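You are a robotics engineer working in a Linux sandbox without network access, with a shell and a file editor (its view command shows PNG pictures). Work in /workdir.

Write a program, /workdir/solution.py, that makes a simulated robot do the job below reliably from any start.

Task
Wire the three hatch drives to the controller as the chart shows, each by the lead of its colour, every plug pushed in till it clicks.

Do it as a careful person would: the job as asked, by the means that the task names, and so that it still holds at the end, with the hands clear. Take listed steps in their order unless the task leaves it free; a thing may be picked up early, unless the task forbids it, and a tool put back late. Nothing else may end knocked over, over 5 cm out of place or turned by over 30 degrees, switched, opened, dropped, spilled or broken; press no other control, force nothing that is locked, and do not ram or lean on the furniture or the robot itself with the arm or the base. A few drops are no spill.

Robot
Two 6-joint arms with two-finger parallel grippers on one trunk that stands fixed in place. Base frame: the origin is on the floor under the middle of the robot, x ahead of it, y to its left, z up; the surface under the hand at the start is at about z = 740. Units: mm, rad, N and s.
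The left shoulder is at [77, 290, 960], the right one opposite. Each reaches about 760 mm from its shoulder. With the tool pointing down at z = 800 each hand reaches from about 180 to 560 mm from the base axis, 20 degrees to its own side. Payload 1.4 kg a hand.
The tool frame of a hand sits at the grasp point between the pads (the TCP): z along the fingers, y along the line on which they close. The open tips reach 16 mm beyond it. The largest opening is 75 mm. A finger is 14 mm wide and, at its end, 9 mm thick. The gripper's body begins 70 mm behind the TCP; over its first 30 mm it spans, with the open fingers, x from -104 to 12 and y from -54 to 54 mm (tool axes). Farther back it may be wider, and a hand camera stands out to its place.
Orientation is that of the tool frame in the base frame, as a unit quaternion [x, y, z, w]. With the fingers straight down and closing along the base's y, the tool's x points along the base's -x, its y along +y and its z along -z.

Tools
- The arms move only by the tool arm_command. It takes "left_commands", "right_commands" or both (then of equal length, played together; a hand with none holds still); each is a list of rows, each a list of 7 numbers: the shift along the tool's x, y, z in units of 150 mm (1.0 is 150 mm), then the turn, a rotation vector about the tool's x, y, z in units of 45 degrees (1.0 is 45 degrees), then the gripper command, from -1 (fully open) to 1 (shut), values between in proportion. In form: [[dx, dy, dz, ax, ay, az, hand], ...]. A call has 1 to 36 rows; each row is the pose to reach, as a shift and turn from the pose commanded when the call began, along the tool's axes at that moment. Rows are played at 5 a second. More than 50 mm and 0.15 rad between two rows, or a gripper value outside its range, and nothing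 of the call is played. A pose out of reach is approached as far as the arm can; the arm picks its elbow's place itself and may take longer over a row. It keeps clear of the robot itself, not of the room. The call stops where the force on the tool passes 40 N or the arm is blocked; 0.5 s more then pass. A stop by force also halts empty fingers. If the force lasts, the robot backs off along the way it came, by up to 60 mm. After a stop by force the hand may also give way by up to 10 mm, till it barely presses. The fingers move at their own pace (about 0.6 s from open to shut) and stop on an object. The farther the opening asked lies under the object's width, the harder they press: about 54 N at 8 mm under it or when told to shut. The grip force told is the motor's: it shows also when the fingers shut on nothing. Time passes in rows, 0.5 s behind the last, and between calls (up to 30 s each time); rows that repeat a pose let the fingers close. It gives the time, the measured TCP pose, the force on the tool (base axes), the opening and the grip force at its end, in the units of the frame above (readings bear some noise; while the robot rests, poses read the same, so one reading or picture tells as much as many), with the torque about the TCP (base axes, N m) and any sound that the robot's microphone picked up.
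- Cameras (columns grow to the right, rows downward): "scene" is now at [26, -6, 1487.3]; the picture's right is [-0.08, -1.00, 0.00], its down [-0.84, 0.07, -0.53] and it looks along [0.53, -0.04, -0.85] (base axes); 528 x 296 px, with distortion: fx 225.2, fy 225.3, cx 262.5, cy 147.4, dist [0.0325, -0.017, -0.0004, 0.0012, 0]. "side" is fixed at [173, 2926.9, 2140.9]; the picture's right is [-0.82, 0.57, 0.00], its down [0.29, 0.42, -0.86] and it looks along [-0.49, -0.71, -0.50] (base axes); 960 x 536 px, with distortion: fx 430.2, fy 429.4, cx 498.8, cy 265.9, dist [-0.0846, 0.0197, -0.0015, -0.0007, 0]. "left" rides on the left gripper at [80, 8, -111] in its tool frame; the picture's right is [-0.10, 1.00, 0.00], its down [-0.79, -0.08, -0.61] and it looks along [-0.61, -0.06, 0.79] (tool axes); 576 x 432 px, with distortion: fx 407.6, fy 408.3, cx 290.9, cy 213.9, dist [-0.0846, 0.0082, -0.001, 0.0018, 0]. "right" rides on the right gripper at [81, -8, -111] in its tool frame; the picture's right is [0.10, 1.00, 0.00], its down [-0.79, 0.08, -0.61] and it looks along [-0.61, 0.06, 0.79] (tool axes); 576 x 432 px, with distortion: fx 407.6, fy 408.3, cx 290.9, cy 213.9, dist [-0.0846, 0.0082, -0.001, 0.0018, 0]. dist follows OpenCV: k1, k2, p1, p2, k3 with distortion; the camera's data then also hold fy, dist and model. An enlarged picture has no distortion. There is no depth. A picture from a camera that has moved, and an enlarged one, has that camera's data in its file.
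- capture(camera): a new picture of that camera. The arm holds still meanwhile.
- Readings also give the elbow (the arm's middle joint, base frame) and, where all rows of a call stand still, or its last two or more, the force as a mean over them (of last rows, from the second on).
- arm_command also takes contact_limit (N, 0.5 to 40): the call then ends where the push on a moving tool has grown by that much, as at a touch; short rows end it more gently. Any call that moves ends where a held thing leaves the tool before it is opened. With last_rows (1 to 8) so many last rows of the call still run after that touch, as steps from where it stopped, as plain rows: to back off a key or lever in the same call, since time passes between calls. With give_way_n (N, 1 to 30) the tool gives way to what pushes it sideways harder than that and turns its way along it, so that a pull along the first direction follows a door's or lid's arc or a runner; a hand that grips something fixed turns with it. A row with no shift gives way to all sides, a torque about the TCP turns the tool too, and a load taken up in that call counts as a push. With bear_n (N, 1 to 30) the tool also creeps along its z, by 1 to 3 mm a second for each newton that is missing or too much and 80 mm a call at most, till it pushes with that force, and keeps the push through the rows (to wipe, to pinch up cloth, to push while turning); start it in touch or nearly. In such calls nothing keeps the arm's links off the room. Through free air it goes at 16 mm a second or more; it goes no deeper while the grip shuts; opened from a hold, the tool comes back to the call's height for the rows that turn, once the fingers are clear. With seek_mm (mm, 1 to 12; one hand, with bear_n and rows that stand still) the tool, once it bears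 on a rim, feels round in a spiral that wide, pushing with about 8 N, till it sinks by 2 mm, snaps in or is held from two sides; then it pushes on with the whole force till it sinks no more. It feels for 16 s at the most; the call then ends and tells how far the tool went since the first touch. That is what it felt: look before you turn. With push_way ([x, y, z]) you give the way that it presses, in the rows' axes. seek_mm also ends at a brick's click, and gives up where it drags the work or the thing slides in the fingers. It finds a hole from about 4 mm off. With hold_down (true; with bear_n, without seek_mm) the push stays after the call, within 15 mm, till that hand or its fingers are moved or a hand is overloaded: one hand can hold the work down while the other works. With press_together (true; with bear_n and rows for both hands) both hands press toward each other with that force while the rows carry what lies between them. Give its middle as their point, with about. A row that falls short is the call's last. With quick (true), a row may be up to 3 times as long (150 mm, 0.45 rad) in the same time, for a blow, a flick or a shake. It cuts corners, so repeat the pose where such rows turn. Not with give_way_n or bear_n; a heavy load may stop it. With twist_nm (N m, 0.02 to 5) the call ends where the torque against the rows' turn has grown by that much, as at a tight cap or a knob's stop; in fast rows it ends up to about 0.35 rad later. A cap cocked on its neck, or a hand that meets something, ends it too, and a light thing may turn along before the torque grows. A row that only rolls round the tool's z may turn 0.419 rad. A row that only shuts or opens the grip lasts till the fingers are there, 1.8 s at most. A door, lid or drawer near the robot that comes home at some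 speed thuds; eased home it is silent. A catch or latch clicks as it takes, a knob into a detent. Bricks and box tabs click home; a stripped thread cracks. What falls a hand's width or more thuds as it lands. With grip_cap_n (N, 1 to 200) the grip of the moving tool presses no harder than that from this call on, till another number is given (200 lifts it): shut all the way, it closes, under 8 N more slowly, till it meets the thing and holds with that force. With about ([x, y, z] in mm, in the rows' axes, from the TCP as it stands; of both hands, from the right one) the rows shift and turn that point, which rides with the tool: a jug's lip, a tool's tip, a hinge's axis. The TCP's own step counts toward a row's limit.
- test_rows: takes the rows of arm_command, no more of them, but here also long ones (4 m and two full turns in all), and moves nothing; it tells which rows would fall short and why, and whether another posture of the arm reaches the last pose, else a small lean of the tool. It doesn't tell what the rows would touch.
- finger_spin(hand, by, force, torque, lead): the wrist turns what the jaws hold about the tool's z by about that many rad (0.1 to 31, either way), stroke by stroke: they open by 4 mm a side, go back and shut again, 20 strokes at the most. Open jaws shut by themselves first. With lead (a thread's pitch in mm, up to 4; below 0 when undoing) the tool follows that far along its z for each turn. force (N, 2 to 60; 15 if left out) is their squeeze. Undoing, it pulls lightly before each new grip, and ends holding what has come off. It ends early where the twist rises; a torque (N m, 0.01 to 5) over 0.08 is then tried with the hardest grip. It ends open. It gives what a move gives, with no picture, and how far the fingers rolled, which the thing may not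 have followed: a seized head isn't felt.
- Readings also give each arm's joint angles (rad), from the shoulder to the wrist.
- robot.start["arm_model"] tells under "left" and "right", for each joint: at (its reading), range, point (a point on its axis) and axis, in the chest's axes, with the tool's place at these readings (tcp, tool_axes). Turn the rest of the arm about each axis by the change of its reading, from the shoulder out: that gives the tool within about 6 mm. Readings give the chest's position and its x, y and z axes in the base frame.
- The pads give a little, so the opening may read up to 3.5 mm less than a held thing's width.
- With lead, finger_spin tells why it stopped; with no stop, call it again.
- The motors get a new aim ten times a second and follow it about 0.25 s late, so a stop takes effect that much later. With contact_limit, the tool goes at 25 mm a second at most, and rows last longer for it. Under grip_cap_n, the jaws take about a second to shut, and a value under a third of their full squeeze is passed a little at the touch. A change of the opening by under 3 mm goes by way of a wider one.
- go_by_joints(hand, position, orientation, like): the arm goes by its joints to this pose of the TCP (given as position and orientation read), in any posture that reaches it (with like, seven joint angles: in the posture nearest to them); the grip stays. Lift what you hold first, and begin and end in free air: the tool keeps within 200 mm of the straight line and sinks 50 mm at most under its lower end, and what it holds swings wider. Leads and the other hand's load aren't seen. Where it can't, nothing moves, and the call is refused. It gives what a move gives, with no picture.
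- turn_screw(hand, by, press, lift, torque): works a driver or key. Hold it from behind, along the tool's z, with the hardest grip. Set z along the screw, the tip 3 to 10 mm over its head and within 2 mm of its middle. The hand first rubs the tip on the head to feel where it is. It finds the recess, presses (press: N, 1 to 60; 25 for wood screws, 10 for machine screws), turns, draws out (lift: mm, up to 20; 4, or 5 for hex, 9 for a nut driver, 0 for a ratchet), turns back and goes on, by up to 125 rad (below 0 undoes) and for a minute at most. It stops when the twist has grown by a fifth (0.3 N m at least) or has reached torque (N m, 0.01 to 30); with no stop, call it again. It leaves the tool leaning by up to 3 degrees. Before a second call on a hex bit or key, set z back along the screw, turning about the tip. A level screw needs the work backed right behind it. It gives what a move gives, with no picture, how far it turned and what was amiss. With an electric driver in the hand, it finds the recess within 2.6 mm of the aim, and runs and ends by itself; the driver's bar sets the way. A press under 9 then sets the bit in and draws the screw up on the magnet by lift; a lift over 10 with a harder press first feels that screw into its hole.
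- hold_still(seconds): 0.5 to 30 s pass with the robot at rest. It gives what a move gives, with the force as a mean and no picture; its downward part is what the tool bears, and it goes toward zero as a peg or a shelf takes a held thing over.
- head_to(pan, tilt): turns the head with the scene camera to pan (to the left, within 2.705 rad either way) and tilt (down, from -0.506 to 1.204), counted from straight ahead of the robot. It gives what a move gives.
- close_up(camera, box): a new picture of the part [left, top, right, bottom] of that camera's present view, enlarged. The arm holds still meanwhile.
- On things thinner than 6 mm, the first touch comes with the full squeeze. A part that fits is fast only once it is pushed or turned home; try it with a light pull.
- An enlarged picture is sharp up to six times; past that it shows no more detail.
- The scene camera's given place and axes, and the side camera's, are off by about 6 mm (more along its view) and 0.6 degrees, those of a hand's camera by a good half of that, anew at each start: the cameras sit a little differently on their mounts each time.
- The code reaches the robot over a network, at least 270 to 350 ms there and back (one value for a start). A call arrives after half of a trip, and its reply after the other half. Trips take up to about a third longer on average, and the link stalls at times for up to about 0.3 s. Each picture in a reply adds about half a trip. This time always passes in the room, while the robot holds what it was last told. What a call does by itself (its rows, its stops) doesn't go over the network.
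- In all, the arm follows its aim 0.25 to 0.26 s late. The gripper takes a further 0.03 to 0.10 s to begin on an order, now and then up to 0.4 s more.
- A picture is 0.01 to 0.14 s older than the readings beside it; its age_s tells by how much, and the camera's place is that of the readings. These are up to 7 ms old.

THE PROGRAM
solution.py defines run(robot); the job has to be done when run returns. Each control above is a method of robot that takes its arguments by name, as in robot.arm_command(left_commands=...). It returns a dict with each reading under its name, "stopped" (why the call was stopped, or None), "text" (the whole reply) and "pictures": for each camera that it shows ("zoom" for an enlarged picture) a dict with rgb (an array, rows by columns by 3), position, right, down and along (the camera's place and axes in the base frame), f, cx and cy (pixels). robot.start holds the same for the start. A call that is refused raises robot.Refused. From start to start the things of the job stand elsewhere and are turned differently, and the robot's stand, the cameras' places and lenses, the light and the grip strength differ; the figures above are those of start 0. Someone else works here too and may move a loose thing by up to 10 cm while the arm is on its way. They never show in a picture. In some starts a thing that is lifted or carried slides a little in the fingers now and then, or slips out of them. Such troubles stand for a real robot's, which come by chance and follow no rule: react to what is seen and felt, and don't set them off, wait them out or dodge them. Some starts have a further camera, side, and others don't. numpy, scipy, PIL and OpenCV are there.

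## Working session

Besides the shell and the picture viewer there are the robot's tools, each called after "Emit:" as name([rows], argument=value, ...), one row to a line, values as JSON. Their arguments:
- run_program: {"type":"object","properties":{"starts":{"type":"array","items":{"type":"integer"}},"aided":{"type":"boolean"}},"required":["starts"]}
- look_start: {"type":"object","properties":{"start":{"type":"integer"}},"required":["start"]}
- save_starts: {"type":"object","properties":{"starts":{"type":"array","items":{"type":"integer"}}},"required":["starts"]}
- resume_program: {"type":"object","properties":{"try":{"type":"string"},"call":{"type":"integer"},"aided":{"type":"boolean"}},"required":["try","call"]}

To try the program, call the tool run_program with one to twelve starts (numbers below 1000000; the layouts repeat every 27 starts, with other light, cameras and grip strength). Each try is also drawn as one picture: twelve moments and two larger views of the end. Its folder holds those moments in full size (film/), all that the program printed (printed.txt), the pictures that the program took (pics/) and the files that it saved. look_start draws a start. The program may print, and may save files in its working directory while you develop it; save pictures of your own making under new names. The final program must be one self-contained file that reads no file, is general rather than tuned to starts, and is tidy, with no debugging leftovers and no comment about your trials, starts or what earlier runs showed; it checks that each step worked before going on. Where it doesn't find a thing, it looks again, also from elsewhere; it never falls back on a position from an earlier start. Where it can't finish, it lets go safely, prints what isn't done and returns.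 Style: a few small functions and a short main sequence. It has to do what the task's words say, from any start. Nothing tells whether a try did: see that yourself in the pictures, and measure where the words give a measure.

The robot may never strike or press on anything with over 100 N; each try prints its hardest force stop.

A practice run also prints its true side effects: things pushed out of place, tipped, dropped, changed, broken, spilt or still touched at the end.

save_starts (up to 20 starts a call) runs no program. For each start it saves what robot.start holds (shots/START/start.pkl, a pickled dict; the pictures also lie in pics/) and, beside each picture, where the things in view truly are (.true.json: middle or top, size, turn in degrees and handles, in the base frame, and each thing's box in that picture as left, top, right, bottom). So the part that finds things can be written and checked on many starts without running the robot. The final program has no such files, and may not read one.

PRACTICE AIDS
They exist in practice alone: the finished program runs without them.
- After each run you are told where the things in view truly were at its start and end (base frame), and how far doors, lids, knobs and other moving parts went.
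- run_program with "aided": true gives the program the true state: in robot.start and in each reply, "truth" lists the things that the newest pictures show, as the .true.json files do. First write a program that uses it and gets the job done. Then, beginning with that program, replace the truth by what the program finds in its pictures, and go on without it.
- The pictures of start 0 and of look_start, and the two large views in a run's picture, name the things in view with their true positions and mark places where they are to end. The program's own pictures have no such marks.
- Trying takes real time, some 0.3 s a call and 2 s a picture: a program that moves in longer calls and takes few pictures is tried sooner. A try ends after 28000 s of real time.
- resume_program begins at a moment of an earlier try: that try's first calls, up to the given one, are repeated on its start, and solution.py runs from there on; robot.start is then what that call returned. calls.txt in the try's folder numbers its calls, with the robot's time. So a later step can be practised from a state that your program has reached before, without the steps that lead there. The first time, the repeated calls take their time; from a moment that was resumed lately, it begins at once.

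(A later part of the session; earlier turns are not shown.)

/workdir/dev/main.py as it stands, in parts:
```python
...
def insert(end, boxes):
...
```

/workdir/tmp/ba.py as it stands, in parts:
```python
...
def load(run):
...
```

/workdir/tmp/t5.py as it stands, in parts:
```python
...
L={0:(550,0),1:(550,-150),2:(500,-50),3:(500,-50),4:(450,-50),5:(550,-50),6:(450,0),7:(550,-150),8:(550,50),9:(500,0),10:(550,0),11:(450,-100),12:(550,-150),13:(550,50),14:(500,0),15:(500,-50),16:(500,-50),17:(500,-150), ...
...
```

View /workdir/tmp/m.png

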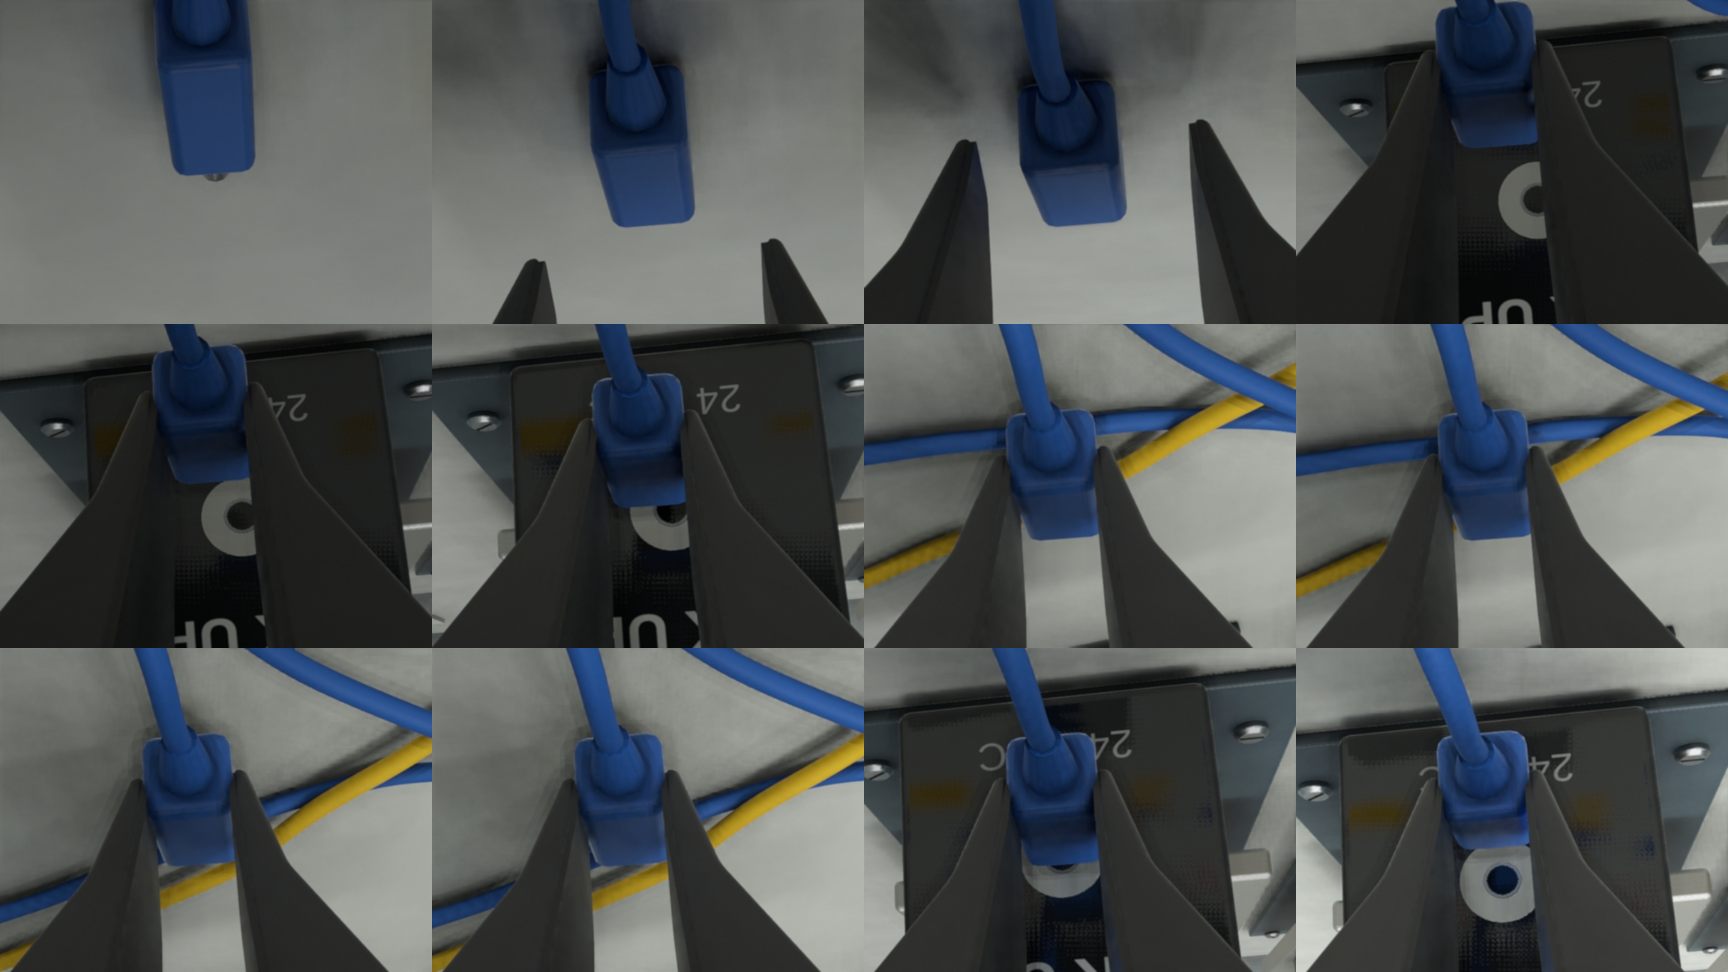

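```bash
cd /workdir; python3 - <<'E'
import cv2,numpy as np,pickle,sys
sys.path.insert(0,'tmp'); sys.path.insert(0,'dev')
from t5 import L
a=cv2.imread('start0/pics/000_side.png'); b=cv2.imread('start0/pics/000_scene.png')
b=cv2.resize(b,(960,538)); cv2.imwrite('tmp/m.png',np.vstack([a,b]))
P=pickle.load(open('tmp/poses.pkl','rb'))
for s in range(27):
    f,y0=L[s]
    print(s,f,y0,' | '.join('%s%s %4d %4d %4d'%(c[0],h[0],p[0]-f,p[1]-y0,p[2]) for (c,h),p in sorted(P[s]['plugs'].items(),key=lambda k:(k[0][1],k[0][0]))))
E
tail -30 runs/019_start0/printed.txt | cut -c1-250 | head -5
```

```text
0 550 0 bl -115  380  747 | rl -188  249  747 | yl -173  387  747 | br  -81 -198  747 | rr -234 -357  747 | yr  -33 -192  748
1 550 -150 bl  -94  309  747 | rl  -28  283  747 | yl -137  401  747 | br  -60 -295  747 | rr -123 -314  747 | yr -209 -203  747
2 500 -50 bl  -69  313  747 | rl -129  246  747 | yl -220  292  747 | br  -70 -294  747 | rr -175 -331  748 | yr -130 -289  747
3 500 -50 bl  -46  331  747 | rl -154  257  747 | yl -225  342  747 | br -119 -267  747 | rr  -49 -333  747 | yr -175 -263  747
4 450 -50 bl  -70  366  747 | rl -114  259  747 | yl  -38  235  747 | br  -90 -207  747 | rr -225 -338  747 | yr -158 -356  747
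5 550 -50 bl -100  347  747 | rl -152  404  747 | yl -229  247  747 | br -185 -242  747 | rr -123 -202  747 | yr -145 -354  747
6 450 0 bl -102  326  747 | rl -191  345  748 | yl -137  459  747 | br  -64 -280  747 | rr -120 -249  747 | yr -165 -147  747
7 550 -150 bl -194  297  747 | rl -175  419  747 | yl -233  287  747 | br -134 -300  747 | rr -124 -180  747 | yr -198 -319  747
8 550 50 bl  -55  399  747 | rl -175  410  747 | yl -158  283  747 | br  -49 -209  747 | rr -141 -184  747 | yr -164 -311  747
9 500 0 bl  -57  323  747 | rl  -79  295  748 | yl -117  386  747 | br  -44 -283  747 | rr -129 -309  747 | yr  -34 -216  747
10 550 0 bl -180  328  747 | rl -136  299  747 | yl -126  453  747 | br -171 -278  747 | rr -114 -308  747 | yr -196 -147  747
11 450 -100 bl  -40  317  747 | rl  -79  440  747 | yl -178  238  747 | br  -73 -264  747 | rr  -63 -163  747 | yr -224 -367  747
12 550 -150 bl  -74  278  747 | rl  -38  442  747 | yl -185  246  747 | br -194 -311  748 | rr -162 -126  748 | yr -160 -355  747
13 550 50 bl  -46  324  747 | rl -137  253  747 | yl -183  351  747 | br  -30 -283  747 | rr -169 -335  747 | yr -124 -252  747
14 500 0 bl  -53  413  747 | rl  -81  256  747 | yl -137  357  747 | br  -23 -194  747 | rr -194 -325  747 | yr -138 -242  747
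15 500 -50 bl -171  272  747 | rl  -32  303  747 | yl  -94  232  747 | br  -84 -323  747 | rr -137 -291  747 | yr -222 -360  747
16 500 -50 bl  -62  365  747 | rl -120  265  747 | yl -190  293  747 | br -177 -228  747 | rr  -31 -332  747 | yr  -96 -301  747
17 500 -150 bl  -91  313  747 | rl -137  265  747 | yl -203  418  747 | br -176 -278  747 | rr  -50 -335  747 | yr -214 -190  747
18 550 -100 bl -194  350  747 | rl -131  427  747 | yl -223  280  747 | br -126 -241  747 | rr -172 -172  747 | yr -155 -324  747
19 450 50 bl -161  391  747 | rl  -94  270  747 | yl -214  415  747 | br  -69 -203  747 | rr  -84 -315  747 | yr -190 -192  747
20 550 -150 bl  -82  394  747 | rl -158  279  747 | yl -113  287  747 | br  -71 -213  747 | rr -110 -297  747 | yr -191 -312  747
21 500 -50 bl -185  243  747 | rl -156  419  747 | yl -226  265  747 | br -124 -360  747 | rr -121 -189  749 | yr -176 -340  747
22 550 -150 bl  -84  369  747 | rl -133  273  747 | yl -185  276  747 | br  -84 -227  748 | rr  -53 -323  747 | yr -165 -331  747
23 450 -100 bl  -30  368  747 | rl  -43  436  747 | yl -119  359  747 | br -172 -219  747 | rr  -37 -172  747 | yr -111 -240  747
24 450 -50 bl  -91  342  747 | rl  -38  322  747 | yl -114  422  747 | br -117 -263  747 | rr -172 -271  747 | yr -218 -177  747
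25 550 -150 bl -106  424  747 | rl -168  337  747 | yl  -52  275  747 | br  -26 -177  747 | rr -130 -261  747 | yr -172 -320  747
26 450 0 bl  -94  245  747 | rl -163  307  747 | yl -210  268  747 | br  -29 -359  747 | rr -122 -299  747 | yr -213 -340  747
red plug for controller B: the plug was not found
red plug for controller B: the plug was not found
red plug for controller B: the plug was not found
red plug for controller B: the plug was not found
red plug for controller B: the plug was not found
```

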